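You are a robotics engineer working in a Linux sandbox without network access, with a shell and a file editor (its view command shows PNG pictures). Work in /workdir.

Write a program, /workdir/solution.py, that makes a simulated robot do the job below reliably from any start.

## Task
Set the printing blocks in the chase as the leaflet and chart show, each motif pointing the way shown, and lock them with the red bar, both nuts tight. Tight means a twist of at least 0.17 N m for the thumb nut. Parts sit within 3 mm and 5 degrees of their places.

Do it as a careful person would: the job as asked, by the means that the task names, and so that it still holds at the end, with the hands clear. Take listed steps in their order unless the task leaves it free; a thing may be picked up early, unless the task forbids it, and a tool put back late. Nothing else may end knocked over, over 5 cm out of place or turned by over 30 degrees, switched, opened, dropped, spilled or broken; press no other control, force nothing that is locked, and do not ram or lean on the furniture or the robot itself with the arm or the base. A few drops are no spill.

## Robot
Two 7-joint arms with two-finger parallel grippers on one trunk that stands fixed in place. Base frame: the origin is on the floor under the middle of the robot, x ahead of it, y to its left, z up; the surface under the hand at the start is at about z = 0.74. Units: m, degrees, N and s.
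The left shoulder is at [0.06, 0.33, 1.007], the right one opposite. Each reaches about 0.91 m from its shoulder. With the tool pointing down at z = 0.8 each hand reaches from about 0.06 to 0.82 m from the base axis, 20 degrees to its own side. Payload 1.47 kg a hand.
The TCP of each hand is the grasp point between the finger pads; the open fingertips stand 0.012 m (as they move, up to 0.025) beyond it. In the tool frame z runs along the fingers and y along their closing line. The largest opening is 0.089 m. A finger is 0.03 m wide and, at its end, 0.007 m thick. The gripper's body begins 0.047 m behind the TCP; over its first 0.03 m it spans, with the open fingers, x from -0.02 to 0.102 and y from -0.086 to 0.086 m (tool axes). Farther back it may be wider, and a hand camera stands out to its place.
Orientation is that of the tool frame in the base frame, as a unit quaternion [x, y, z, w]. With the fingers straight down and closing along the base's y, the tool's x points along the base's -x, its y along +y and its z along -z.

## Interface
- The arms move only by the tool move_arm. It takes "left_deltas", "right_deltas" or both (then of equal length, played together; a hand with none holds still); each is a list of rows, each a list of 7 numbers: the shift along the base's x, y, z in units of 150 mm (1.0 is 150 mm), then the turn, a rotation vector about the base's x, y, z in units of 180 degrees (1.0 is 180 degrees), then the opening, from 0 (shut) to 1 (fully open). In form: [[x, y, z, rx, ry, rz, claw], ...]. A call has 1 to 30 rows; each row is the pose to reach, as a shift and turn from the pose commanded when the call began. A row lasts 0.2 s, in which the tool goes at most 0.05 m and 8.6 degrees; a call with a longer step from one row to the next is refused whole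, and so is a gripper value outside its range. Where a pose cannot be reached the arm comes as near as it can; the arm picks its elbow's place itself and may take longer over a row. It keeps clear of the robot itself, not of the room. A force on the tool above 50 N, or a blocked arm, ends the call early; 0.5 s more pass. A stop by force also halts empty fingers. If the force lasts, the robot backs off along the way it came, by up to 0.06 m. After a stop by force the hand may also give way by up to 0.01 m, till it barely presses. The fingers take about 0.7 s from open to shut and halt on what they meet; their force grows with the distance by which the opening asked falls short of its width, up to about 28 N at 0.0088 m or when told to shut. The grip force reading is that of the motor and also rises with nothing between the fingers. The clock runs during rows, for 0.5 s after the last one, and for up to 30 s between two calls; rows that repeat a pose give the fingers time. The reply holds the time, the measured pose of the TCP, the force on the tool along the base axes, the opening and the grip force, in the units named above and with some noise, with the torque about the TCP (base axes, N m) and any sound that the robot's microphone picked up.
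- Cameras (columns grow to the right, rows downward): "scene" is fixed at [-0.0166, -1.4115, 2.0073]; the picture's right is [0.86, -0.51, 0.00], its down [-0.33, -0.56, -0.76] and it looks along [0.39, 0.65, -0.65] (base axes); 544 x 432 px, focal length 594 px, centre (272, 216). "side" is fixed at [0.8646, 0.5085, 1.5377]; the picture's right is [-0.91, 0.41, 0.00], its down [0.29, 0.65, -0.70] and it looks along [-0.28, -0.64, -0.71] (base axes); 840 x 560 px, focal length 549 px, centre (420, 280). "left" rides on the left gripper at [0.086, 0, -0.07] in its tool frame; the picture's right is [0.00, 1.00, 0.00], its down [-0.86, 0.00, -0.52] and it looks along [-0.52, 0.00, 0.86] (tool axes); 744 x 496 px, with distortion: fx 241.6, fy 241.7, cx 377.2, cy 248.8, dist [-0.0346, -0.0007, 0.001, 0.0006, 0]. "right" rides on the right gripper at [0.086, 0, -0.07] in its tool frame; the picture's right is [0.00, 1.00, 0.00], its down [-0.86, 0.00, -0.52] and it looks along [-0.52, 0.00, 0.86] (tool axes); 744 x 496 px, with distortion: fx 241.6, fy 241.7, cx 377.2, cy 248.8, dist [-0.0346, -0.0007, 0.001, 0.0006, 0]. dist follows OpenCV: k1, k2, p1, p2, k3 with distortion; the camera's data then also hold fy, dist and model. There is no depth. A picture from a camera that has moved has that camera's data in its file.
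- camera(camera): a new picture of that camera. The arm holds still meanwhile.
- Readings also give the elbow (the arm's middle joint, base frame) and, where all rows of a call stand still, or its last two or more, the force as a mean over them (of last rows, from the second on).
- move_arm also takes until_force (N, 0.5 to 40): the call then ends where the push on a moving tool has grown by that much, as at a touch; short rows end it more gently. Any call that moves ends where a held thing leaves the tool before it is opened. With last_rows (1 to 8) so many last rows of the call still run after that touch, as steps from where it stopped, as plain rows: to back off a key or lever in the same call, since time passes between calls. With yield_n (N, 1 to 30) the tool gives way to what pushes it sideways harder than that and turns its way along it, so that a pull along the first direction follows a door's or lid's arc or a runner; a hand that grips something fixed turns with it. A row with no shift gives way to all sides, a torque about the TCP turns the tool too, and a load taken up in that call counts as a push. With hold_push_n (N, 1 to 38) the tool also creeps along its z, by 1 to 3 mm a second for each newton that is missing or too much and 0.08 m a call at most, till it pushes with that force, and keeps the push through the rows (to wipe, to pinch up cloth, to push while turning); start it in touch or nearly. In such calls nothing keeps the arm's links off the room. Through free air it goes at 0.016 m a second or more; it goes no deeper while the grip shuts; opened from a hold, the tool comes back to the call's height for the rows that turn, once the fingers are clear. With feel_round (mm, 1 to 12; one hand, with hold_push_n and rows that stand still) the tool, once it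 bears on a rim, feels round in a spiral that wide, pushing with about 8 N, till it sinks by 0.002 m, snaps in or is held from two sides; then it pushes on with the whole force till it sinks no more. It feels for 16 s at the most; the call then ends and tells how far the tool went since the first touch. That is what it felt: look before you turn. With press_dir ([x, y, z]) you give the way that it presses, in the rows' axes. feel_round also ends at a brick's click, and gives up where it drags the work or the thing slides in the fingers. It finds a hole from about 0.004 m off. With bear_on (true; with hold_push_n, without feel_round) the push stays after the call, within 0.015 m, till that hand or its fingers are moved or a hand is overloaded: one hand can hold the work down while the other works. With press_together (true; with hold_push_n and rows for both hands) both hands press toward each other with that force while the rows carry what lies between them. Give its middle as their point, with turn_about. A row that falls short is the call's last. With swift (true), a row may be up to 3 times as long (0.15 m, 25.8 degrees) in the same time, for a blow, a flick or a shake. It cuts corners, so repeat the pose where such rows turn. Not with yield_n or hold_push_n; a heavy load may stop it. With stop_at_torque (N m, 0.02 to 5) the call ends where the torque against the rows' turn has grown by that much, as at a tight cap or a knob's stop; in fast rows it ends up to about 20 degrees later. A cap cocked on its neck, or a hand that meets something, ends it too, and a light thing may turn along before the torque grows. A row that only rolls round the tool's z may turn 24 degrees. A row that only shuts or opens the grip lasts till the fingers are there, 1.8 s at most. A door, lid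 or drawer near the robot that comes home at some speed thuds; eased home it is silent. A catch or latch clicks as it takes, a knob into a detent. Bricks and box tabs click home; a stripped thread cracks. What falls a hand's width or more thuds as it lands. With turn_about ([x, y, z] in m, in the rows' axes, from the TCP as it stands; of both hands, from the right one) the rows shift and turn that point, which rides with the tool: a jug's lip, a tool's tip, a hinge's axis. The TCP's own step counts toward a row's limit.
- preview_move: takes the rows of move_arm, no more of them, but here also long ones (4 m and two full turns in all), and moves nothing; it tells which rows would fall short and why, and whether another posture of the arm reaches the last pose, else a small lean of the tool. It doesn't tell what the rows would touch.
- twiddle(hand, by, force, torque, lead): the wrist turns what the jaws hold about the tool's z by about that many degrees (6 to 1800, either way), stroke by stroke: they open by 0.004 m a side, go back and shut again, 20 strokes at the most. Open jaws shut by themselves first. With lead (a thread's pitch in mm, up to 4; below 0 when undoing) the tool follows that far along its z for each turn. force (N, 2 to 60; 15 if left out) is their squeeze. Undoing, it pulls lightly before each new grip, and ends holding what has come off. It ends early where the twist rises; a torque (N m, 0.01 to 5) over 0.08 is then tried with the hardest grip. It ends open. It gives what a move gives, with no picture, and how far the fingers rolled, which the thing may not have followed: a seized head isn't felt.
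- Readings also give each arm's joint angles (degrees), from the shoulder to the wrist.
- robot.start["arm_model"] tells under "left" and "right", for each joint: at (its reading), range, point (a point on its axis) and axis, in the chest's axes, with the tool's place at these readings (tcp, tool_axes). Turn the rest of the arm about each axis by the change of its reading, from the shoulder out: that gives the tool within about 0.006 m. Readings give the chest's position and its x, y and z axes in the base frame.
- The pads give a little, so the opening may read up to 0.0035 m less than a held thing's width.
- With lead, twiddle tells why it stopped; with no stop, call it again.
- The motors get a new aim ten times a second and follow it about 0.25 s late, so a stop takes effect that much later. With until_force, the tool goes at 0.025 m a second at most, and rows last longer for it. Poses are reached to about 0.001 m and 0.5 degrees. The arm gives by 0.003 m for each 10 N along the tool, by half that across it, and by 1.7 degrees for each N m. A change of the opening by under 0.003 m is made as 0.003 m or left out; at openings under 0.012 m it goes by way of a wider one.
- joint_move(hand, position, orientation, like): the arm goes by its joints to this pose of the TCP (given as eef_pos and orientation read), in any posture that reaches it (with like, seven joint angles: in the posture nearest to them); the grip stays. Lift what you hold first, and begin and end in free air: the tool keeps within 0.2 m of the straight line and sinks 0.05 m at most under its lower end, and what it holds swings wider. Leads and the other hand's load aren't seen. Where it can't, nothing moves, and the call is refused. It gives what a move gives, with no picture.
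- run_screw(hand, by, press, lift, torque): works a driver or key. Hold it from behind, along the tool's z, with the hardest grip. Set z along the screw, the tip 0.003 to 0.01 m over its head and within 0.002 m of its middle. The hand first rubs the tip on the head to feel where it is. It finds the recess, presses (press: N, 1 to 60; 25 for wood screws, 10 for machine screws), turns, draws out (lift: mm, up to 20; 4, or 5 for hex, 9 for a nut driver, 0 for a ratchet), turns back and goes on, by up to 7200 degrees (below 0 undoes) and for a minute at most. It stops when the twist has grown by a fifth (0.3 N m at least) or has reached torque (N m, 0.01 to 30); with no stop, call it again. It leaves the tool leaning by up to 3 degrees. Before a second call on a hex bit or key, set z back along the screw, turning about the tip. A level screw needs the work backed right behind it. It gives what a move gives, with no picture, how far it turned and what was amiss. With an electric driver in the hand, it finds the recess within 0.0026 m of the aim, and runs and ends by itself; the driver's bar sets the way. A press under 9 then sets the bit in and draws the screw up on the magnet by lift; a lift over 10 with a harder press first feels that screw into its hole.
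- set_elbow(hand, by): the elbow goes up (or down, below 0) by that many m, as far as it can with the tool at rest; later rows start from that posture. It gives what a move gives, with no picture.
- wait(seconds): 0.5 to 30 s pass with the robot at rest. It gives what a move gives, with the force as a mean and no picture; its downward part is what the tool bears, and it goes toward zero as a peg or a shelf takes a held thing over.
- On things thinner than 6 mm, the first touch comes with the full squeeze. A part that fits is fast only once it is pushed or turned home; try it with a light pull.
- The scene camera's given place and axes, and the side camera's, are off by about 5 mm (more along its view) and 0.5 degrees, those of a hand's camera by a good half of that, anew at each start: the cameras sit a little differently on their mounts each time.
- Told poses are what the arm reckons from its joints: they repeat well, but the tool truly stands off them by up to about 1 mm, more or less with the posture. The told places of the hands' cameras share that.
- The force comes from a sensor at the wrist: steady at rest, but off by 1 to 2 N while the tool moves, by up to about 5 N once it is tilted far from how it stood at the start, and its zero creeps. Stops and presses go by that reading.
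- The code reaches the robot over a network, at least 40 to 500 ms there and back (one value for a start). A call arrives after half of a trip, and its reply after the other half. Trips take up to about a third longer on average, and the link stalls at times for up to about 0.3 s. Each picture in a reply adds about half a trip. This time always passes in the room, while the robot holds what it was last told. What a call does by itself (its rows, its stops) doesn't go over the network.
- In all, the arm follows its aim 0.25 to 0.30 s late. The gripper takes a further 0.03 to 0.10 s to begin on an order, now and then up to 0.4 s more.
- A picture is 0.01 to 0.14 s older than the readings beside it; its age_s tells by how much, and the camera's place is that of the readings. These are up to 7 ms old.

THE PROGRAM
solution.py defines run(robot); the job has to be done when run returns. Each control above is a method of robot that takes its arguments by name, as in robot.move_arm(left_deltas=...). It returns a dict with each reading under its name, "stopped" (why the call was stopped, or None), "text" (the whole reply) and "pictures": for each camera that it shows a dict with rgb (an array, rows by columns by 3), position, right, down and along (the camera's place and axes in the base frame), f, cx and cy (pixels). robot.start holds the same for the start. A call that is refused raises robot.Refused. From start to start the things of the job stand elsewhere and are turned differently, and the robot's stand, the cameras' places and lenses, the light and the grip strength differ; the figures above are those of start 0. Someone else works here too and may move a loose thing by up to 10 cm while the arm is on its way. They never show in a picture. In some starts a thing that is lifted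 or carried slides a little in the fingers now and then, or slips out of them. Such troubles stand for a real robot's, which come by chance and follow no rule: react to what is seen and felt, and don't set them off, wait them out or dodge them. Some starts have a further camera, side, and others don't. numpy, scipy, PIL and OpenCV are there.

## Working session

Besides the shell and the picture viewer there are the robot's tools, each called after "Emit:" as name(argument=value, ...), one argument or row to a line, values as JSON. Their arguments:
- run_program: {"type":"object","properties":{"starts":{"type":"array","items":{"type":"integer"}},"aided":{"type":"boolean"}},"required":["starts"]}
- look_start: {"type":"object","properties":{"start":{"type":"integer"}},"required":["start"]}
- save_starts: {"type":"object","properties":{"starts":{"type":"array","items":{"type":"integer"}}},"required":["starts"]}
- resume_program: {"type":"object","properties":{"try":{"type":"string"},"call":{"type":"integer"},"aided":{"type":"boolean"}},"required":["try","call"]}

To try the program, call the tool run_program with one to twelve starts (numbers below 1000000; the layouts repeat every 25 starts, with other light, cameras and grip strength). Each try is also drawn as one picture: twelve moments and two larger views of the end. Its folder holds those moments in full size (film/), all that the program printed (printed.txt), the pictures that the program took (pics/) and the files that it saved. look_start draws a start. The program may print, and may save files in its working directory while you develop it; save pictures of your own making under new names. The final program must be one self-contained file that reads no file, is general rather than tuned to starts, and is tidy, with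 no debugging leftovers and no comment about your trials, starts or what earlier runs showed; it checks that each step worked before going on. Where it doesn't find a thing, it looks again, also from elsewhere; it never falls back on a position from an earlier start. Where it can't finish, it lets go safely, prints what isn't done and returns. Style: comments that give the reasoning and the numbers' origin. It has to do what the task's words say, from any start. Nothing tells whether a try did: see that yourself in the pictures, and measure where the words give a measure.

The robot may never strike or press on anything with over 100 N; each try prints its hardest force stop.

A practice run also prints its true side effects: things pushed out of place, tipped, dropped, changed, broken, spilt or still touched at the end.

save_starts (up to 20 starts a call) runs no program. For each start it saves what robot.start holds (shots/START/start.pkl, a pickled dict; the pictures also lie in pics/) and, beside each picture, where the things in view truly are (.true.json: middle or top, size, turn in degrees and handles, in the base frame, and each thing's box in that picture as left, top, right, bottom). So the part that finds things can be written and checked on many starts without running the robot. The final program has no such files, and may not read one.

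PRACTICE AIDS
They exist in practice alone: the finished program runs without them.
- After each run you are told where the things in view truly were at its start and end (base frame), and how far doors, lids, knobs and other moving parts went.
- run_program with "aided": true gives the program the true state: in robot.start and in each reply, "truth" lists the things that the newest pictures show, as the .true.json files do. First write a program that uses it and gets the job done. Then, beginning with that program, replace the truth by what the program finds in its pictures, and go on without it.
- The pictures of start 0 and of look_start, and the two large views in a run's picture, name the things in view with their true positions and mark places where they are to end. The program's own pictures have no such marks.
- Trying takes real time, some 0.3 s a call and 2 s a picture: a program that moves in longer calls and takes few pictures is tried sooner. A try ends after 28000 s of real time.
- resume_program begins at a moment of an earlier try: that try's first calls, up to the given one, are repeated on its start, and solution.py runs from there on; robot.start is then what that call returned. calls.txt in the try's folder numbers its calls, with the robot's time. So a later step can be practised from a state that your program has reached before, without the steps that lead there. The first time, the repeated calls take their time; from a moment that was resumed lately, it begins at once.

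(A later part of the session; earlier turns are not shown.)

Emit:
run_program(
  starts=[25,28,26,27],
)

```text
start 25: the program ran to its end; ended at 1096 s after 668 calls; force stops 0; side effects: none; picture: runs/010_start25/film.png
truly, at the start (base frame, m): flower block middle [0.801, 0.067, 0.752], turned 141.0 degrees; leaf block middle [0.695, 0.07, 0.752], turned -88.0 degrees; tulip block middle [0.54, -0.382, 0.752], turned 26.0 degrees; half spacer middle [0.757, 0.133, 0.748], turned -173.0 degrees; tulip block middle [0.549, 0.082, 0.752], turned 53.0 degrees; flower block middle [0.718, -0.624, 0.752], turned 138.0 degrees; leaf block middle [0.534, -0.013, 0.752], turned -51.0 degrees; flower block middle [0.524, -0.535, 0.752], turned 142.0 degrees; leaf block middle [0.376, -0.312, 0.752], turned -8.0 degrees; tulip block middle [0.473, 0.055, 0.752], turned 4.0 degrees; half spacer middle [0.782, -0.38, 0.748], turned 142.0 degrees; tulip block middle [0.399, -0.207, 0.752], turned -20.0 degrees; flower block middle [0.615, -0.644, 0.752], turned 139.0 degrees; leaf block middle [0.604, 0.195, 0.752], turned -147.0 degrees; locking bar middle [0.783, -0.167, 0.751], turned -93.0 degrees; thumb nut middle [0.556, 0.288, 0.746], turned -93.0 degrees
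truly, at the end (base frame, m): flower block middle [0.576, -0.293, 0.76], turned 90.0 degrees; leaf block middle [0.64, -0.23, 0.76], turned -90.0 degrees; tulip block middle [0.66, -0.293, 0.76], turned 90.0 degrees; half spacer middle [0.69, -0.293, 0.756], turned -90.0 degrees; tulip block middle [0.66, -0.168, 0.76], turned 90.0 degrees; flower block middle [0.68, -0.23, 0.76], turned -180.0 degrees; leaf block middle [0.64, -0.106, 0.76], turned -90.0 degrees; flower block middle [0.68, -0.107, 0.76], turned -180.0 degrees; leaf block middle [0.58, -0.168, 0.76], turned 90.0 degrees; tulip block middle [0.6, -0.106, 0.76], turned -90.0 degrees; half spacer middle [0.69, -0.168, 0.756], turned -90.0 degrees; tulip block middle [0.6, -0.23, 0.76], turned -90.0 degrees; flower block middle [0.62, -0.168, 0.76], turned -180.0 degrees; leaf block middle [0.604, 0.195, 0.752], turned -147.0 degrees; locking bar middle [0.783, -0.167, 0.751], turned -93.0 degrees; thumb nut middle [0.556, 0.288, 0.746], turned -93.0 degrees
the flower of column 4: no room to push the flower of column 4
the flower of column 4: no way to bring a flower there
the flower of column 4: no way to bring a flower there
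the flower of column 4: no way to bring a flower there
the flower of column 4: no way to bring a flower there
the flower of column 4: no way to bring a flower there
not done: the flower of column 4

start 28: the program ran to its end; ended at 1316 s after 356 calls; force stops 0; side effects: none; picture: runs/010_start28/film.png
truly, at the start (base frame, m): flower block middle [0.61, 0.232, 0.752], turned -151.0 degrees; leaf block middle [0.705, 0.318, 0.752], turned 21.0 degrees; tulip block middle [0.783, -0.271, 0.752], turned -169.0 degrees; half spacer middle [0.438, 0.115, 0.748], turned -23.0 degrees; tulip block middle [0.709, 0.17, 0.752], turned -82.0 degrees; flower block middle [0.392, -0.105, 0.752], turned 51.0 degrees; leaf block middle [0.791, 0.273, 0.752], turned -93.0 degrees; flower block middle [0.551, -0.448, 0.752], turned -71.0 degrees; leaf block middle [0.47, -0.075, 0.752], turned 95.0 degrees; tulip block middle [0.515, 0.17, 0.752], turned 61.0 degrees; half spacer middle [0.681, -0.174, 0.748], turned -56.0 degrees; tulip block middle [0.783, -0.174, 0.752], turned 12.0 degrees; flower block middle [0.372, -0.189, 0.752], turned 38.0 degrees; leaf block middle [0.571, 0.436, 0.752], turned 65.0 degrees; locking bar middle [0.765, -0.006, 0.751], turned -86.0 degrees; thumb nut middle [0.478, 0.255, 0.746], turned -126.0 degrees
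truly, at the end (base frame, m): flower block middle [0.68, 0.093, 0.76], turned 180.0 degrees; leaf block middle [0.64, 0.093, 0.76], turned -90.0 degrees; tulip block middle [0.6, -0.031, 0.76], turned -90.0 degrees; half spacer middle [0.69, 0.031, 0.756], turned -90.0 degrees; tulip block middle [0.6, 0.093, 0.76], turned -90.0 degrees; flower block middle [0.62, 0.031, 0.76], turned 90.0 degrees; leaf block middle [0.64, -0.031, 0.76], turned -90.0 degrees; flower block middle [0.62, -0.093, 0.76], turned -90.0 degrees; leaf block middle [0.58, -0.093, 0.76], turned 90.0 degrees; tulip block middle [0.66, 0.031, 0.76], turned 90.0 degrees; half spacer middle [0.69, -0.093, 0.756], turned 90.0 degrees; tulip block middle [0.66, -0.093, 0.76], turned 90.0 degrees; flower block middle [0.68, -0.031, 0.76], turned 0.0 degrees; leaf block middle [0.58, 0.031, 0.76], turned 90.0 degrees; locking bar middle [0.542, 0.0, 0.759], turned -90.0 degrees; thumb nut middle [0.522, 0.085, 0.764], turned -123.0 degrees

start 26: the program ran to its end; ended at 1038 s after 479 calls; force stops 0; side effects: none; picture: runs/010_start26/film.png
truly, at the start (base frame, m): flower block middle [0.555, 0.253, 0.752], turned 25.0 degrees; leaf block middle [0.748, 0.139, 0.752], turned 83.0 degrees; tulip block middle [0.522, -0.339, 0.752], turned -4.0 degrees; half spacer middle [0.678, 0.341, 0.748], turned 25.0 degrees; tulip block middle [0.767, 0.241, 0.752], turned 166.0 degrees; flower block middle [0.459, -0.253, 0.752], turned -174.0 degrees; leaf block middle [0.425, -0.005, 0.752], turned -39.0 degrees; flower block middle [0.527, -0.478, 0.752], turned 158.0 degrees; leaf block middle [0.448, -0.089, 0.752], turned 141.0 degrees; tulip block middle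 [0.565, 0.131, 0.752], turned 157.0 degrees; half spacer middle [0.744, -0.415, 0.748], turned 73.0 degrees; tulip block middle [0.671, -0.293, 0.752], turned 162.0 degrees; flower block middle [0.772, -0.311, 0.752], turned -143.0 degrees; leaf block middle [0.44, 0.262, 0.752], turned 108.0 degrees; locking bar middle [0.762, -0.124, 0.751], turned 91.0 degrees; thumb nut middle [0.687, 0.065, 0.746], turned -125.0 degrees
truly, at the end (base frame, m): flower block middle [0.555, 0.253, 0.752], turned 25.0 degrees; leaf block middle [0.748, 0.139, 0.752], turned 83.0 degrees; tulip block middle [0.522, -0.339, 0.752], turned -4.0 degrees; half spacer middle [0.64, -0.069, 0.756], turned -90.0 degrees; tulip block middle [0.767, 0.241, 0.752], turned 166.0 degrees; flower block middle [0.459, -0.253, 0.752], turned -174.0 degrees; leaf block middle [0.425, -0.005, 0.752], turned -39.0 degrees; flower block middle [0.527, -0.478, 0.752], turned 158.0 degrees; leaf block middle [0.448, -0.089, 0.752], turned 141.0 degrees; tulip block middle [0.565, 0.131, 0.752], turned 157.0 degrees; half spacer middle [0.673, -0.069, 0.756], turned 89.0 degrees; tulip block middle [0.671, -0.293, 0.752], turned 162.0 degrees; flower block middle [0.772, -0.311, 0.752], turned -143.0 degrees; leaf block middle [0.44, 0.262, 0.752], turned 108.0 degrees; locking bar middle [0.762, -0.124, 0.751], turned 91.0 degrees; thumb nut middle [0.687, 0.065, 0.746], turned -125.0 degrees
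the spacer of column 2: the spacer of column 2 doesn't go in
the spacer of column 2: the spacer of column 2 doesn't go in
the spacer of column 2: no way to bring a spacer there
the spacer of column 2: no way to bring a spacer there
the spacer of column 2: no way to bring a spacer there
the spacer of column 2: no way to bring a spacer there
not done: the spacer of column 2

start 27: the program ran to its end; ended at 1335 s after 594 calls; force stops 0; side effects: none; picture: runs/010_start27/film.png
truly, at the start (base frame, m): flower block middle [0.654, 0.375, 0.752], turned -59.0 degrees; leaf block middle [0.677, 0.303, 0.752], turned 91.0 degrees; tulip block middle [0.351, -0.135, 0.752], turned 68.0 degrees; half spacer middle [0.396, 0.216, 0.748], turned 0.0 degrees; tulip block middle [0.452, 0.478, 0.752], turned -92.0 degrees; flower block middle [0.363, 0.1, 0.752], turned 156.0 degrees; leaf block middle [0.472, 0.239, 0.752], turned 87.0 degrees; flower block middle [0.56, -0.263, 0.752], turned -148.0 degrees; leaf block middle [0.782, -0.059, 0.752], turned -148.0 degrees; tulip block middle [0.554, 0.412, 0.752], turned -23.0 degrees; half spacer middle [0.714, -0.134, 0.748], turned 87.0 degrees; tulip block middle [0.586, -0.111, 0.752], turned -124.0 degrees; flower block middle [0.785, -0.302, 0.752], turned -12.0 degrees; leaf block middle [0.784, 0.419, 0.752], turned 97.0 degrees; locking bar middle [0.794, 0.1, 0.751], turned -90.0 degrees; thumb nut middle [0.585, 0.292, 0.746], turned 15.0 degrees
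truly, at the end (base frame, m): flower block middle [0.68, 0.193, 0.76], turned -90.0 degrees; leaf block middle [0.64, 0.193, 0.76], turned -90.0 degrees; tulip block middle [0.586, 0.194, 0.806], turned -90.0 degrees; half spacer middle [0.69, 0.131, 0.756], turned -90.0 degrees; tulip block middle [0.6, 0.193, 0.76], turned -90.0 degrees; flower block middle [0.363, 0.1, 0.752], turned 156.0 degrees; leaf block middle [0.472, 0.239, 0.752], turned 87.0 degrees; flower block middle [0.56, -0.263, 0.752], turned -148.0 degrees; leaf block middle [0.782, -0.059, 0.752], turned -148.0 degrees; tulip block middle [0.596, 0.188, 0.783], turned -91.0 degrees; half spacer middle [0.69, 0.008, 0.756], turned 90.0 degrees; tulip block middle [0.617, 0.292, 0.752], turned 162.0 degrees; flower block middle [0.785, -0.302, 0.752], turned -12.0 degrees; leaf block middle [0.784, 0.419, 0.752], turned 97.0 degrees; locking bar middle [0.794, 0.1, 0.751], turned -90.0 degrees; thumb nut middle [0.581, 0.296, 0.746], turned 13.0 degrees
the tulip of column 1: the tulip of column 1 doesn't go in
the tulip of column 1: stopped in row 9 (left hand): the held thing left the tool; the commanded pose is now the measured one
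the tulip of column 1: the tulip of column 1 doesn't go in
the tulip of column 1: the arm fell short
the tulip of column 1: the arm fell short
the tulip of column 1: no way to bring a tulip there
not done: the tulip of column 1
```

```bash
cd /workdir; cat > dev/brief.sh <<'E'
#!/bin/sh
# brief.sh run [from-pattern] : log without calls
grep -v "^      \.\|\[shot" /workdir/runs/$1/log.txt | cut -c1-${2:-170}
E
chmod +x dev/brief.sh; awk '/fill the bar/{f=1} f' runs/010_start28/log.txt | cut -c1-250
```

```text
  fill the bar
   = next_move direct True cost 2.5 right bar(745.7 -7.2 739.8 y4.6 t0.0) lean 16 width 60 drop (521.5 0.1 748.0 y-0.0 t0.0) 0.0s
  pick bar(745.7 -7.2 739.8 y4.6 t0.0) 
      .290 565s move r [579.2 -93.  869. ] h0.2 o68.0 F [0.4, -0.5, -0.5] tz0.010 [ 27  23  -2 104   0  50  25] e1.26  
      .291 567s join r [648.7 -53.7 870.3] h4.7 o68.0 F [0.8, -0.3, 0.1] tz0.030 [ 20  31   8  96 -15  40  32] e1.23  
      .292 569s move r [745.   -6.6 821.1] h4.7 o68.0 F [0.4, 0.1, -0.4] tz0.020 [ 23  59   6  56 -15  51  29] e1.11  
      [shot 54 right call 293 ]
      fit bar [54] pre 0.86 score 1.00 (746.3 -7.1 739.7 y3.9 t0.0) d [-1.9  0.1 -0.2] [ 0.   0.  -0.7]
      .294 571s move r [745.1  -6.5 801.2] h4.0 o68.0 F [0.0, 0.0, -0.7] tz0.030 [ 24  60   6  57 -15  49  31] e1.11  
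      .295 573s move r [745.6  -6.9 775.1] h4.0 o68.0 F [0.7, -0.1, -0.2] tz0.010 [ 24  63   6  56 -15  46  31] e1.09 uf 
      .296 575s move r [745.7  -6.9 775.6] h4.0 o59.9 F [0.4, 0.1, -0.3] tz0.080 [ 24  63   6  56 -15  47  31] e1.09  
  put_in bar(746.3 -7.1 739.7 y3.9 t0.0)   the bar
  bring bar(746.3 -7.1 739.7 y3.9 t0.0)  
      .297 578s move r [520.7  -0.  829.1] h-0.0 o59.9 F [0.7, 0.1, -3.7] tz0.010 [ 35  22   3 117 -22  30  55] e1.26  
      [shot 55 right call 298 ]
      fit bar [55] pre 1.00 score 0.94 (521.1 0.2 793.1 y0.1 t0.3) d [ 0.   0.1 -0. ] [ 0.  -0.   0.1]
      fit bar [55] pre 1.00 score 0.94 (521.1 0.2 793.1 y0.1 t0.3) d [ 0.   0.1 -0. ] [ 0.  -0.1  0.1]
      fit chase [55] pre 0.71 score 0.63 (701.0 0.5 740.3 y0.0 t0.0) d [1.5 0.5 0.3] [-0.  -0.   0.1]
  lower  
      .299 581s move r [ 5.228e+02 -1.000e-01  8.114e+02] h-0.1 o59.9 F [0.5, 0.0, -3.5] tz0.010 [ 35  24   2 117 -22  28  56] e1.25  
      .300 584s move r [5.231e+02 6.000e-01 7.833e+02] h-0.1 o59.9 F [0.4, 0.2, -1.0] tz0.050 [ 36  28   1 117 -24  25  58] e1.24 uf 
      .301 586s move r [5.228e+02 4.000e-01 7.834e+02] h-0.1 o67.5 F [0.3, -0.2, -0.2] tz0.020 [ 36  28   1 117 -24  25  58] e1.24  
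      .302 588s move r [5.228e+02 4.000e-01 8.262e+02] h-0.1 o67.5 F [0.2, -0.1, -0.6] tz0.020 [ 35  22   3 117 -21  30  55] e1.26  
  offset bar(521.5 0.1 748.0 y-0.0 t0.0) the bar
      [shot 56 right call 303 ]
      fit chase [56] pre 0.71 score 0.65 (698.7 0.3 740.2 y0.0 t0.1) d [-0.8  0.3  0.2] [-0.  -0.1  0.1]
      fit bar [56] pre 1.00 score 0.98 (523.3 0.4 747.7 y-0.0 t0.1) d [ 2.6  0.2 -0.3] [-0.  0. -0.]
   = offset (2.6 0.2 -0.3 y-0.0 t0.0) 0.1s
  fill the left nut
   = next_move direct True cost 0.0 left nut(478.7 255.2 739.0 y-0.5 t0.0) lean 0 width 25 drop (521.6 85.1 758.0 y-0.0 t0.0) 1.2s
      .304 592s move r [522.1   0.  869.1] h-0.1 o67.5 F [0.3, -0.8, -0.6] tz0.040 [ 34  18   4 116 -19  36  52] e1.27  
      .305 595s join r [ 300.8 -549.9 1000.3] h-40.0 o67.5 F [-0.1, -0.3, -0.3] tz0.020 [-42 -30   0 139   0  70  -2] e1.29  
      .306 597s move r [ 299.2 -550.4 1000.4] h-40.0 o67.5 F [0.0, -0.2, -0.3] tz0.010 [-42 -30  -1 139   0  71  -3] e1.29  
  pick nut(478.7 255.2 739.0 y-0.5 t0.0) 
      .307 599s join l [478.6 254.2 869.2] h-20.5 o47.9 F [0.3, 0.4, 0.0] tz0.010 [  9   0   1 135   0  46 -10] e1.30  
      .308 601s move l [479.2 256.3 812.7] h-20.5 o33.3 F [0.0, 0.5, 0.0] tz0.000 [  9   7   1 137   0  36 -10] e1.29  
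      [shot 57 left call 309 ]
      fit nut [57] pre 0.92 score 0.80 (477.9 255.5 738.8 y-2.9 t0.0) d [-0.8  0.2 -0.2] [ 0.   0.  -1.9]
      .310 603s move l [477.9 256.  793.6] h-23.0 o33.3 F [0.2, 0.2, 0.1] tz0.010 [  9   9   1 138   0  32 -13] e1.29  
      .311 606s move l [478.  255.7 766.9] h-23.0 o33.3 F [0.2, 0.2, 0.3] tz0.010 [  9  14   1 138  -1  28 -12] e1.28 uf 
      .312 607s move l [477.9 255.7 767. ] h-23.0 o24.4 F [0.1, 0.0, 0.3] tz0.010 [  9  14   1 138  -1  28 -12] e1.28  
  put_in nut(477.9 255.5 738.8 y-2.9 t0.0)   the left nut
  bring nut(477.9 255.5 738.8 y-2.9 t0.0)  
      .313 610s move l [521.8  85.  830.4] h-20.0 o24.4 F [0.2, 0.1, -0.2] tz0.010 [ 21  20   8 115  -4  45  11] e1.26  
      [shot 58 left call 314 ]
      fit nut [58] pre 1.00 score 0.45 (520.3 86.0 802.9 y-0.0 t0.5) d [-1.7  1.   0.5] [-0.  -0.1  0. ]
      fit nut [58] pre 1.00 score 0.64 (521.6 85.4 804.6 y-0.0 t2.6) d [-0.4  0.5  2.2] [-0.6 -2.1 -0. ]
      fit chase [58] pre 0.71 score 0.64 (699.8 -0.0 739.5 y-0.0 t0.1) d [ 0.2 -0.  -0.5] [-0.  0.  0.]
  lower  
      .315 612s move l [523.3  84.1 819. ] h-19.9 o24.4 F [0.3, 0.5, 0.0] tz0.010 [ 21  22   8 115  -4  44  11] e1.26  
      .316 616s move l [522.9  84.2 793. ] h-20.0 o24.4 F [0.3, 0.4, -0.2] tz0.000 [ 21  25   7 115  -5  40  11] e1.25 uf stopped in row 13 (left hand): the force on the tool changed by as much as was asked; the commanded pose now lies on the row's l
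      .317 617s move l [523.   84.2 793.1] h-19.9 o32.8 F [0.3, 0.3, 0.2] tz0.010 [ 21  25   7 115  -5  40  11] e1.25  
      .318 619s move l [523.3  84.3 838.5] h-20.0 o32.8 F [0.1, 0.5, -0.3] tz0.000 [ 21  20   8 114  -4  47  11] e1.26  
  tighten nut(521.6 85.1 763.6 y-0.0 t0.0) the left nut
      [shot 59 left call 319 ]
      fit chase [59] pre 0.71 score 0.64 (699.5 0.1 739.7 y-0.0 t0.1) d [ 0.   0.1 -0.3] [-0.1  0.1 -0. ]
      .320 621s move l [522.3  84.9 812.9] h-27.8 o32.8 F [0.2, 0.5, 0.1] tz0.010 [ 19  22   9 115  -4  43   3] e1.26  
      .321 624s move l [521.5  85.5 793.3] h-27.8 o32.8 F [0.3, 0.1, 0.0] tz0.010 [ 20  24   9 116  -5  40   4] e1.25 uf 
      .322 687s twid l [522.1  84.4 791.1] h141.5 o38.1 F [0.1, 0.3, 0.0] tz0.010 [ -14   34   45  114  -33   47 -168] e1.23  fingers rolled: 1090.0 | strokes: 7
      .323 747s twid l [522.1  84.5 789.4] h141.1 o38.1 F [-0.4, 0.4, 0.2] tz0.010 [ -14   34   45  114  -35   46 -167] e1.23  fingers rolled: 900.0 | strokes: 6
      .324 817s twid l [522.6  84.7 790.5] h14.4 o38.1 F [-0.2, 0.4, 0.1] tz0.010 [ 25  25   3 115  -3  40  45] e1.25  fingers rolled: 447.0 | strokes: 8 | stopped: it turns too hard, or the strokes slip, at about 0.23 N m
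      .325 878s twid l [522.4  84.3 792.1] h143.9 o38.1 F [-0.4, 0.5, 0.1] tz0.010 [ -13   33   45  114  -34   46 -165] e1.23  fingers rolled: 830.0 | strokes: 7
      .326 959s twid l [522.5  85.1 793.3] h-112.2 o38.1 F [-0.6, 0.6, 0.0] tz0.000 [  5  27  25 115 -19  43 -70] e1.25  fingers rolled: 675.0 | strokes: 9
      .327 961s move l [522.7  84.8 838.2] h-112.2 o37.5 F [-0.5, 0.9, -0.1] tz0.010 [  3  22  27 114 -16  48 -73] e1.26  
  offset nut(521.6 85.1 758.0 y-0.0 t0.0) the left nut
      [shot 60 left call 328 ]
      fit chase [60] pre 0.71 score 0.66 (700.9 0.8 739.5 y-0.1 t0.2) d [ 1.4  0.8 -0.5] [ 0.2 -0.1 -0.1]
      fit nut [60] pre 1.00 score 0.86 (522.8 85.6 757.5 y-0.1 t0.2) d [-0.3 -0.6 -0. ] [-0.  0.  0.]
   = offset (-0.3 -0.6 -0.0 y0.0 t0.0) 0.1s
  fill the right nut
   = next_move direct True cost 1.2 right nut(604.6 -343.2 739.6 y-5.2 t0.0) lean 0 width 25 drop (521.5 -84.9 758.0 y-0.0 t0.0) 1.4s
      .329 964s move l [522.   85.1 869.9] h-112.2 o37.5 F [-0.5, 0.6, -0.5] tz0.010 [  2  19  28 112 -13  52 -74] e1.27  
      .330 967s join l [299.9 549.8 999.3] h40.2 o37.5 F [-0.4, 0.7, -0.4] tz0.010 [-42 -30   0 139   0  71  -2] e1.29  
      .331 968s move l [ 300.   550.9 1000.8] h40.0 o37.5 F [-0.5, 0.5, -0.2] tz0.010 [-42 -29   0 139   0  71  -2] e1.29  
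  pick nut(604.6 -343.2 739.6 y-5.2 t0.0) 
      .332 971s join r [ 603.9 -344.2  870.7] h14.8 o67.5 F [-0.2, -0.4, -0.5] tz0.010 [ -2  20   1 108   0  52 -16] e1.26  
      .333 974s move r [ 605.1 -341.7  812.6] h14.8 o32.8 F [-0.2, -0.6, -0.8] tz0.020 [ -2  26   1 110   0  45 -16] e1.25  
      [shot 61 right call 334 ]
      fit nut [61] pre 0.94 score 0.76 (603.6 -343.8 739.5 y-10.5 t0.0) d [-0.9 -0.8 -0.1] [ 0.   0.  -4.8]
      .335 976s move r [ 603.8 -343.   792.4] h9.6 o32.8 F [0.0, -0.4, -0.2] tz0.020 [ -1  28   0 111   0  42 -11] e1.24  
      .336 978s move r [ 604.3 -343.4  766.9] h9.6 o32.8 F [0.0, -0.7, -0.5] tz0.020 [ -2  30   0 111   0  39 -11] e1.23 uf 
      .337 980s move r [ 604.2 -343.4  767.1] h9.6 o24.4 F [-0.1, -0.9, -0.2] tz0.020 [ -2  30   0 111   0  39 -11] e1.23  
  put_in nut(603.6 -343.8 739.5 y-10.5 t0.0)   the right nut
  bring nut(603.6 -343.8 739.5 y-10.5 t0.0)  
      .338 983s move r [521.4 -84.3 830.7] h19.8 o24.4 F [-0.4, -0.2, -1.0] tz0.020 [ 19  20  10 115  -5  45  12] e1.26  
      [shot 62 right call 339 ]
      fit nut [62] pre 1.00 score 0.43 (521.2 -85.1 802.8 y-0.2 t0.2) d [-0.2 -0.7  0.1] [ 0.1 -0.1  0. ]
      fit nut [62] pre 1.00 score 0.70 (521.4 -84.9 803.0 y-0.2 t2.8) d [-0.  -0.5  0.3] [ 0.8 -2.7  0. ]
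      fit chase [62] pre 0.71 score 0.70 (700.8 0.4 739.9 y0.0 t0.0) d [ 1.3  0.4 -0.1] [ 0.  -0.   0.1]
  lower  
      .340 985s move r [524.2 -84.  818.9] h19.8 o24.4 F [-0.5, -0.6, -1.0] tz0.010 [ 19  24  10 112  -4  48  11] e1.26  
      .341 989s move r [524.4 -84.3 791.1] h19.8 o24.4 F [-0.1, -0.5, -0.4] tz0.020 [ 19  26   9 112  -5  44  11] e1.25 uf stopped in row 13 (right hand): the force on the tool changed by as much as was asked; the commanded pose now lies on the row's
      .342 990s move r [524.4 -84.3 791.1] h19.8 o32.8 F [-0.4, -0.4, -0.7] tz0.020 [ 19  26   9 112  -5  44  11] e1.25  
      .343 992s move r [524.4 -84.2 836. ] h19.8 o32.8 F [-0.3, -0.6, -0.2] tz0.020 [ 19  22  10 111  -4  50  11] e1.26  
  tighten nut(521.5 -84.9 763.6 y-0.0 t0.0) the right nut
      [shot 63 right call 344 ]
      fit chase [63] pre 0.71 score 0.66 (700.6 0.6 739.6 y0.0 t0.0) d [ 1.1  0.6 -0.4] [ 0.  -0.   0.1]
      .345 994s move r [522.7 -83.5 812.4] h28.1 o32.8 F [-0.5, -0.1, -1.0] tz0.020 [ 18  22  10 115  -6  43   4] e1.26  
      .346 997s move r [522.4 -84.7 792.8] h28.1 o32.8 F [-0.2, -0.4, -0.7] tz0.030 [ 18  25  10 116  -7  40   5] e1.25 uf 
      .347 1060s twid r [522.8 -83.9 790.1] h-162.5 o37.5 F [-0.8, -0.2, -0.2] tz0.020 [ 58  28 -31 116  22  41 175] e1.24  fingers rolled: 1090.0 | strokes: 7
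      .348 1119s twid r [521.8 -84.9 787.6] h-162.9 o36.7 F [-0.2, 0.5, -0.6] tz0.020 [ 59  29 -32 116  22  41 175] e1.24  fingers rolled: 900.0 | strokes: 6
      .349 1180s twid r [521.4 -87.1 786.6] h-162.4 o37.5 F [-0.5, -0.3, -0.7] tz0.020 [ 56  28 -29 117  20  40 176] e1.25  fingers rolled: 600.0 | strokes: 7
      .350 1239s twid r [522.5 -84.6 786.1] h-110.4 o37.5 F [-0.5, -0.4, -0.9] tz0.020 [ 45  26 -18 116  12  39 130] e1.25  fingers rolled: 349.0 | strokes: 7 | stopped: it turns too hard, or the strokes slip, at about 0.24 N m
      .351 1307s twid r [522.5 -84.9 785.4] h-103.6 o37.5 F [0.1, -0.3, -0.5] tz0.020 [ 42  26 -15 116  10  39 125] e1.25  fingers rolled: 713.0 | strokes: 7
      .352 1309s move r [522.5 -85.3 830.3] h-103.6 o37.5 F [-0.6, 0.1, -0.3] tz0.030 [ 43  21 -16 115   8  45 126] e1.26  
  offset nut(521.5 -84.9 758.0 y-0.0 t0.0) the right nut
      [shot 64 right call 353 ]
      fit chase [64] pre 0.71 score 0.78 (700.3 0.6 739.5 y0.1 t0.0) d [ 0.8  0.6 -0.5] [-0.   0.   0.1]
      fit nut [64] pre 1.00 score 0.81 (523.1 -85.0 757.5 y0.1 t0.0) d [ 0.7 -0.4 -0. ] [ 0. -0.  0.]
   = offset (0.7 -0.4 -0.0 y0.0 t0.0) 0.1s
      .354 1311s move r [522.1 -84.6 869.8] h-103.6 o37.5 F [-0.8, -0.3, -1.0] tz0.040 [ 43  17 -16 113   6  50 127] e1.27  
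      .355 1315s join r [ 300.  -549.7 1000.5] h-40.0 o37.5 F [-0.6, -0.3, -0.3] tz0.030 [-42 -30   0 139   0  71  -2] e1.29  
      .356 1316s move r [ 300.3 -549.8  999.2] h-40.0 o37.5 F [-1.0, -0.3, -0.6] tz0.030 [-42 -30   0 139   0  70  -2] e1.29  
```

View /workdir/runs/010_start28/film.png

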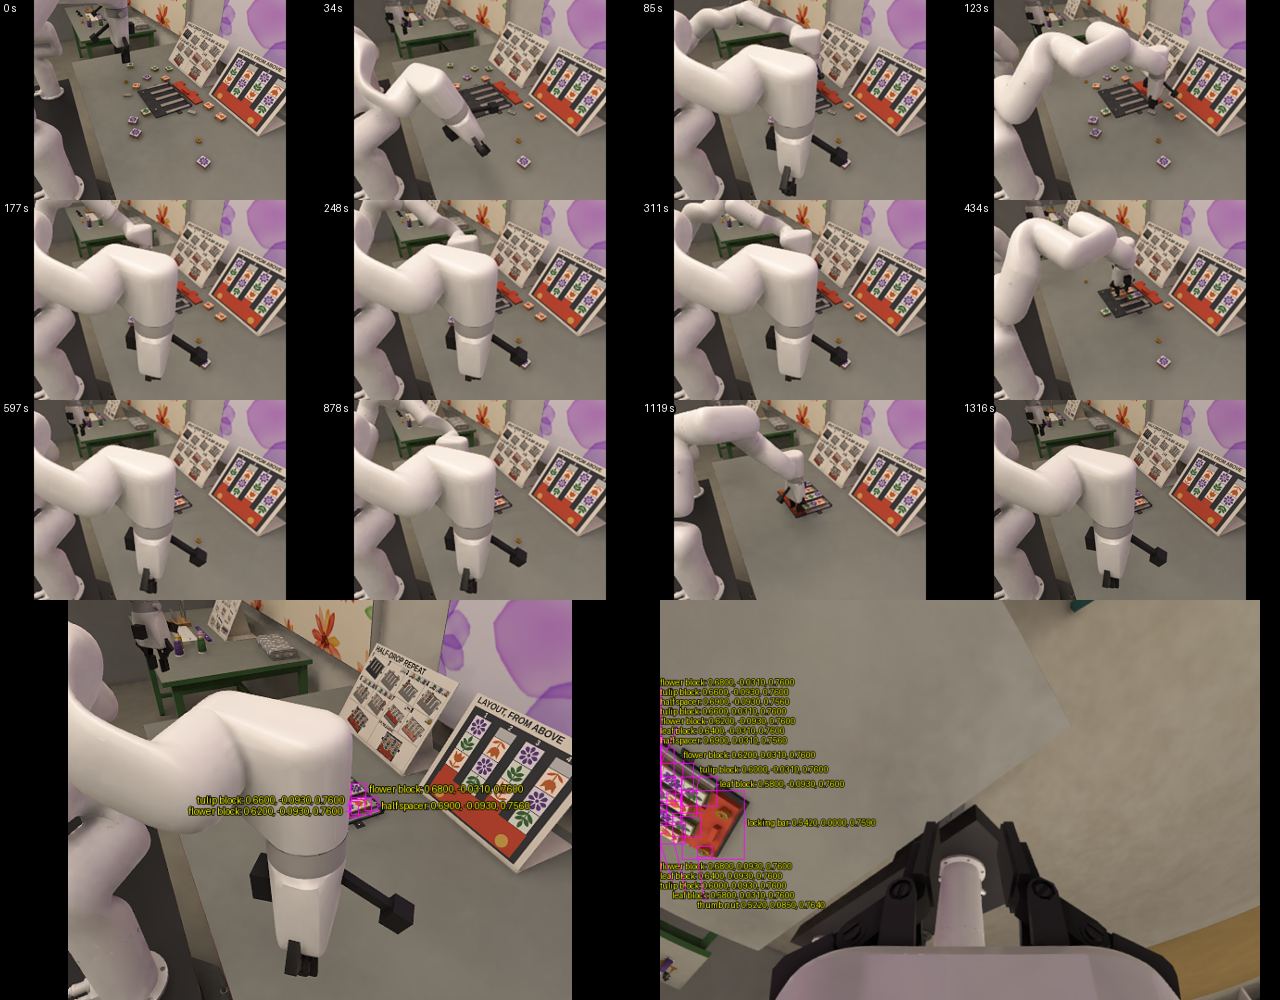

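```bash
cd /workdir && for r in 25 26 27 28; do ls -l --time-style=full-iso runs/010_start$r/pics | sed -n '6p;$p' | awk '{print $7,$9}' | tr '\n' ' '; echo; done; nproc; head -75 runs/010_start26/log.txt | tail -52 | cut -c1-190
```

```text
00:00:00.000000000 000_scene.json 00:00:00.000000000 720_left.png 
00:00:00.000000000 000_scene.json 00:00:00.000000000 526_right.png 
00:00:00.000000000 000_scene.json 00:00:00.000000000 651_left.png 
00:00:00.000000000 000_scene.json 00:00:00.000000000 408_right.png 
2
      .21 34s move r [ 619.8 -400.   939.5] h-0.1 o88.8 F [-0.5, 0.2, -0.3] tz-0.010 [ 24   6 -32 125  16  25 -20] e1.29  
      [shot 5 right call 22 ]
      .23 37s join r [ 619.7 -100.3  940.1] h0.0 o88.8 F [-0.5, 0.1, -0.3] tz0.000 [ -7  16  34 112 -34  36  48] e1.28  
      .24 38s move r [620.4 -99.1 940.4] h-0.1 o88.8 F [-0.4, 0.3, -0.5] tz-0.010 [ -7  16  34 112 -34  36  48] e1.28  
      [shot 6 right call 25 ]
      .26 41s join r [ 369.9 -100.3  939.8] h-0.1 o88.8 F [0.0, -0.1, -0.1] tz0.010 [ 38 -26   5 154 -25  36  61] e1.29  
      .27 42s move r [ 370.  -100.1  940. ] h-0.2 o88.8 F [-0.3, -0.3, -0.1] tz0.030 [ 38 -26   5 153 -24  37  60] e1.29  
      [shot 7 right call 28 ]
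   calibrate [2.1 0.5 6.8] 1.00
      fit chase [0, 1, 2, 3, 4, 5, 6, 7] pre 0.81 score 0.54 (700.6 -99.5 740.0 y-0.1 t0.0) d [-1.4  0.5  0. ] [ 0.   0.  -0.1]
  take_stock 
   = find_loose True fl(528,-476,739)0.83 fl(555,253,740)0.73 le(749,138,740)0.72 tu(767,241,740)0.71 ba(782,-124,741)0.68 le(426,-6,742)0.67 nu(687,65,740)0.67 fl(459,-252,739)0.65 le(440,2
  fill the spacer of column 2
   = next_move direct True cost 2.9 left spacer(678.0 340.0 739.1 y-65.6 t0.0) lean 0 width 20 drop (645.6 -68.4 748.0 y179.9 t0.0) 0.1s
      .29 62s join r [ 299.3 -550.6 1000.1] h-39.9 o88.8 F [-0.3, -0.1, -0.3] tz0.010 [-42 -30   0 139   0  71  -3] e1.29  
      .30 64s move r [ 301.  -549.5 1000.3] h-40.1 o88.8 F [-0.1, 0.1, -0.1] tz0.000 [-42 -30   0 139   0  71  -2] e1.29  
  pick spacer(678.0 340.0 739.1 y-65.6 t0.0) 
      .31 67s join l [678.3 341.1 870.2] h24.6 o88.8 F [0.3, -0.1, -0.2] tz0.000 [-1 34  0 86  0 60 24] e1.22  
      .32 69s move l [677.5 339.2 811.6] h24.2 o28.1 F [0.3, 0.1, 0.2] tz0.000 [-1 38  0 89  0 52 23] e1.20  
      [shot 8 left call 33 ]
      fit spacer [8] pre 0.58 score 0.89 (678.1 340.9 739.0 y-64.7 t0.0) d [ 0.7  0.5 -0.1] [0.  0.  0.9]
      .34 71s move l [677.7 340.4 793. ] h25.2 o28.1 F [0.3, 0.1, 0.2] tz0.010 [-1 40  0 89  0 51 24] e1.20  
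      .35 73s move l [678.  340.3 766.8] h25.2 o28.1 F [0.1, 0.0, 0.0] tz0.010 [-1 43  0 90  0 48 24] e1.19 uf 
      .36 74s move l [677.9 340.3 766.9] h25.2 o20.0 F [0.0, -0.1, 0.3] tz0.000 [-1 43  0 90  0 48 24] e1.19  
  put_in spacer(678.1 340.9 739.0 y-64.7 t0.0)   the spacer of column 2
  bring spacer(678.1 340.9 739.0 y-64.7 t0.0)  
      .37 80s move l [556.4  -7.1 830.1] h-90.1 o20.0 F [0.4, 0.2, -0.4] tz0.000 [ 13  36  26  94 -18  54 -45] e1.22  
      .38 83s move l [645.6 -69.2 820.6] h-90.1 o20.0 F [0.4, 0.1, -0.2] tz0.000 [ 25  64  22  46 -20  74 -49] e1.09  
      [shot 9 left call 39 ]
      fit spacer [9] pre 1.00 score 0.71 (645.5 -69.4 792.6 y179.9 t0.0) d [ 0.1  0.2 -0. ] [-0. -0. -0.]
      fit spacer [9] pre 1.00 score 1.00 (645.5 -69.2 795.4 y179.9 t4.6) d [0.1 0.  2.7] [-4.6 -0.  -0. ]
      fit chase [9] pre 0.54 score 0.83 (699.5 -99.3 739.0 y0.3 t0.1) d [-1.1  0.3 -1. ] [-0.   0.1  0.4]
  lower  
      .40 85s move l [644.4 -66.5 800. ] h-89.6 o20.0 F [0.1, 0.7, -0.3] tz-0.010 [ 21  61  24  56 -18  64 -49] e1.11  
      .41 89s move l [645.1 -66.5 776.1] h-89.6 o20.0 F [0.1, 0.3, 0.4] tz-0.010 [ 21  62  23  58 -19  61 -49] e1.10 uf stopped in row 13 (left hand): the force on the tool changed by as muc
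      .42 90s move l [643.9 -66.3 781.1] h-89.6 o20.0 F [0.7, 0.0, -0.4] tz-0.020 [ 21  61  23  58 -19  61 -49] e1.10  
      .43 91s move l [644.5 -65.4 781.4] h-89.6 o20.0 F [0.6, -0.1, 0.1] tz-0.020 [ 21  62  23  57 -18  62 -49] e1.10  
      .44 93s move l [644.5 -66.2 776.2] h-89.7 o20.0 F [1.5, -3.0, -0.3] tz-0.060 [ 21  62  23  57 -18  62 -49] e1.10 uf stopped in row 5 (left hand): the force on the tool changed by as mu
      .45 95s move l [643.9 -65.7 781. ] h-89.7 o20.0 F [0.1, -2.3, 0.3] tz-0.040 [ 21  62  23  57 -18  62 -49] e1.10  
      .46 96s move l [645.  -66.6 780.8] h-89.6 o20.0 F [0.3, 0.5, -0.3] tz-0.020 [ 21  62  23  56 -18  62 -49] e1.10  
      .47 98s move l [645.1 -66.7 776.1] h-89.6 o20.0 F [0.1, 0.7, 0.6] tz-0.010 [ 21  62  23  56 -19  62 -49] e1.10 uf stopped in row 5 (left hand): the force on the tool changed by as much
      .48 99s move l [644.1 -66.9 780.8] h-89.6 o20.0 F [0.2, 0.4, -0.2] tz0.000 [ 21  62  23  57 -18  62 -49] e1.10  
      .49 100s move l [643.7 -65.7 781. ] h-89.7 o20.0 F [0.3, -2.4, -0.6] tz-0.030 [ 21  62  23  58 -18  62 -49] e1.11  
      .50 103s move l [644.4 -66.  776.1] h-89.7 o20.0 F [0.4, -0.2, 0.3] tz-0.010 [ 21  62  23  58 -18  61 -49] e1.10 uf stopped in row 5 (left hand): the force on the tool changed by as mu
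      .51 104s move l [644.2 -66.  781. ] h-89.8 o20.0 F [0.5, 0.3, -0.4] tz-0.020 [ 21  61  23  58 -18  61 -49] e1.10  
      .52 105s move l [644.9 -69.8 781.4] h-89.8 o20.0 F [0.4, 0.2, -0.2] tz-0.010 [ 21  62  23  56 -18  62 -49] e1.10  
      .53 107s move l [645.  -70.8 780.9] h-89.8 o20.0 F [0.1, 0.3, 0.4] tz-0.010 [ 21  62  23  56 -18  62 -49] e1.10 uf stopped in row 5 (left hand): the force on the tool changed by as muc
      .54 108s move l [644.4 -70.3 785.6] h-89.7 o20.0 F [0.3, 0.6, -0.1] tz-0.010 [ 22  62  23  55 -18  64 -49] e1.10  
  !! put_in Mishap: the spacer of column 2 doesn't go in
  !! fill Mishap: the spacer of column 2 doesn't go in
PRINT the spacer of column 2: the spacer of column 2 doesn't go in
  recover
```

```bash
cd /workdir && for r in 25 26 27 28; do echo == $r; grep -A6 "^  bring" runs/010_start$r/log.txt | grep "fit" | grep -v chase | sed 's/pre 1.00 //; s/([^)]*)//' | awk '{$1="";print}' | paste - - | cut -c1-150; done
```

```text
== 25
 spacer [9] score 0.63 d [-0.4 -0.9 -0.1] [ 0.1 -0. 0. ]	 spacer [9] score 0.88 d [-0.1 1.3 -3.7] [ 2.5 -0. 0. ]
 spacer [13] score 0.71 d [-0.3 -0.6 0.1] [-0.1 -0. 0. ]	 spacer [13] score 0.97 d [-0.2 -1.6 -1. ] [-2.3 -0. 0. ]
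 spacer [15] score 0.71 d [ 0.2 0.5 -0.2] [ 0.1 0. -0. ]	 spacer [15] score 0.91 d [-0. -2.8 -3.2] [-1.6 -0. -0. ]
 flower [19] score 1.00 d [-0.1 -0. -0. ] [0. 0.2 0. ]	 flower [19] score 0.98 d [-1.5 -0. -1.3] [0. 2.6 0. ]
 leaf [22] score 0.89 d [-1. 0.1 0.1] [ 0. -0.2 0. ]	 leaf [22] score 0.98 d [-2.6 0.1 -1.3] [-0. 2.7 -0.1]
 tulip [25] score 0.90 d [-0.5 -0. 0. ] [0. 0.1 0.1]	 tulip [25] score 0.98 d [-2.1 0.1 -1.3] [0. 3.2 0. ]
 tulip [28] score 0.29 d [0.4 0. 0.1] [ 0. -0.2 0. ]	 tulip [28] score 0.97 d [ 2.5 -0. -1.4] [ 0.1 -2.8 -0.1]
 flower [31] score 0.97 d [ 0. 0. -0.1] [0. 0.1 0. ]	 flower [31] score 1.00 d [-1.7 0.1 -1.9] [-0.2 2.8 -0.2]
 leaf [34] score 0.90 d [ 0.1 -0.1 -0.1] [-0. -0.1 0. ]	 leaf [34] score 0.89 d [ 1.5 -0.1 -1.3] [ 0. -2.7 0. ]
 flower [37] score 0.71 d [-0.2 -0. -0.1] [-0. 0.1 -0. ]	 flower [37] score 1.00 d [-1.2 -0.1 -0.8] [-0. 3.1 -0. ]
 leaf [40] score 0.82 d [-0.2 0.1 -0. ] [0. 0.2 0. ]	 leaf [40] score 1.00 d [-0.9 0.1 -0.6] [0. 2.1 0.1]
 tulip [43] score 0.43 d [0. 0.1 0. ] [-0. 0.2 -0. ]	 tulip [43] score 0.98 d [-2.2 0.1 -0.9] [0. 2.7 0. ]
 tulip [46] score 0.95 d [0.7 0. 0.1] [-0. -0. 0.]	 tulip [46] score 1.00 d [ 1.5 -0. -0. ] [ 0.1 -3.6 -0.1]
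 flower [49] score 1.00 d [-0.1 -0.2 0.1] [0. 0. 0.1]	 flower [49] score 0.97 d [-0.1 -0.1 1. ] [0. 0.5 0.3]
== 26
 spacer [9] score 0.71 d [ 0.1 0.2 -0. ] [-0. -0. -0.]	 spacer [9] score 1.00 d [0.1 0. 2.7] [-4.6 -0. -0. ]
 spacer [31] score 0.94 d [-0. -0.1 -0. ] [0.1 0. 0. ]	 spacer [31] score 1.00 d [-0. 2.4 6.2] [-7. 0. 0.]
== 27
 spacer [9] score 0.97 d [ 0.2 0.5 -0. ] [-0.1 -0. 0. ]	 spacer [9] score 0.94 d [ 0.1 1. -0.8] [-0.5 0. 0. ]
 spacer [13] score 0.85 d [ 0.2 -0.1 -0.1] [ 0.1 0. -0. ]	 spacer [13] score 0.91 d [-0. -2.2 -2.3] [-2.7 -0. 0. ]
 flower [17] score 0.74 d [-0.2 -0. -0. ] [0. 0.1 0. ]	 flower [17] score 1.00 d [-1.8 -0. -1.4] [-0. 3.1 -0. ]
 leaf [20] score 0.84 d [ 0.1 -0.4 -0.1] [ 0.1 -0. 0. ]	 leaf [20] score 0.70 d [ 0.1 1.7 -1.8] [ 5. -0. 0.]
 tulip [24] score 0.68 d [-0.5 -0. 0.1] [ 0. -0. 0.]	 tulip [24] score 0.61 d [-2.2 -0. -0.3] [0. 7.3 0. ]
 tulip [67] score 0.91 d [-0.6 -0. 0.2] [ 0. -0. 0.]	 tulip [67] score 0.98 d [-2. 0. -0.8] [0. 3.4 0. ]
 tulip [89] score 1.00 d [-0.7 -0. 0.1] [-0.1 0. -0.1]	 tulip [89] score 0.98 d [-2. 0. -0.6] [ 0. 3.4 -0.1]
 tulip [111] score 0.72 d [-0.1 -0.5 0. ] [-0.1 -0. -0. ]	 tulip [111] score 0.91 d [-0.2 -1.5 -0.6] [-1.6 0. 0.1]
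== 28
 spacer [9] score 1.00 d [0.1 0.7 0.1] [-0.1 0. 0. ]	 spacer [9] score 0.89 d [-0. 2.6 -1.9] [ 2.7 0. -0. ]
 spacer [13] score 0.91 d [0. 0.4 0. ] [-0.1 0. -0. ]	 spacer [13] score 0.88 d [ 0.2 2.4 -2.2] [2. 0. 0.1]
 flower [17] score 0.93 d [-0. 0.1 -0.2] [-0. 0. -0.]	 flower [17] score 1.00 d [-1.9 -0. -1.9] [-0.1 3.4 -0. ]
 leaf [20] score 0.86 d [-0.2 0.1 -0.2] [0. 0. 0.]	 leaf [20] score 0.98 d [-2.4 -0. -2.3] [0.1 3.6 0.1]
 tulip [23] score 0.52 d [ 0.8 0. -0.2] [0. 0.2 0. ]	 tulip [23] score 1.00 d [-2.9 -0. -5.3] [-0.1 3.1 -0.1]
 tulip [26] score 0.93 d [1.3 0.1 0.3] [-0. 0.2 0.1]	 tulip [26] score 0.95 d [ 2.4 0. -0.3] [-0.1 -3.4 0.1]
 flower [29] score 0.90 d [-0.6 -0. 0.1] [0. 0. 0.]	 flower [29] score 1.00 d [-2.3 0.1 -1.4] [0.1 3.6 0.1]
 leaf [32] score 1.00 d [ 0.2 -0. 0. ] [ 0. -0.1 -0. ]	 leaf [32] score 0.96 d [ 1.4 -0. -0.8] [ 0. -2.9 -0. ]
 flower [35] score 0.31 d [ 0.1 0. -0.2] [0. 0.1 0. ]	 flower [35] score 0.98 d [-2.3 -0. -2.1] [0.1 2.8 0.1]
 leaf [38] score 0.63 d [ 0.6 0.2 -0.1] [0. 0. 0.]	 leaf [38] score 0.97 d [-0.3 0.2 -1.2] [0. 2.5 0.1]
 tulip [41] score 0.64 d [-0.2 0.6 -0.1] [-0.3 -0. -0. ]	 tulip [41] score 1.00 d [-0.1 -0.2 0.3] [-2.5 -0. 0. ]
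 tulip [45] score 0.47 d [-0. 1.1 0.1] [ 0.1 -0. 0. ]	 tulip [45] score 0.97 d [-0.1 2. 0. ] [ 1.7 -0.1 0.2]
 flower [49] score 0.62 d [-0.8 0. 0.3] [0. 0. 0.]	 flower [49] score 0.84 d [-3.9 0. -1. ] [ 0. 3.2 -0. ]
 leaf [52] score 0.28 d [ 0. -0. -0.] [-0. -0.2 0. ]	 leaf [52] score 0.96 d [ 2.7 0. -2.2] [-0. -2.7 0. ]
 bar [55] score 0.94 d [ 0. 0.1 -0. ] [ 0. -0. 0.1]	 bar [55] score 0.94 d [ 0. 0.1 -0. ] [ 0. -0.1 0.1]
 nut [58] score 0.45 d [-1.7 1. 0.5] [-0. -0.1 0. ]	 nut [58] score 0.64 d [-0.4 0.5 2.2] [-0.6 -2.1 -0. ]
 nut [62] score 0.43 d [-0.2 -0.7 0.1] [ 0.1 -0.1 0. ]	 nut [62] score 0.70 d [-0. -0.5 0.3] [ 0.8 -2.7 0. ]
```

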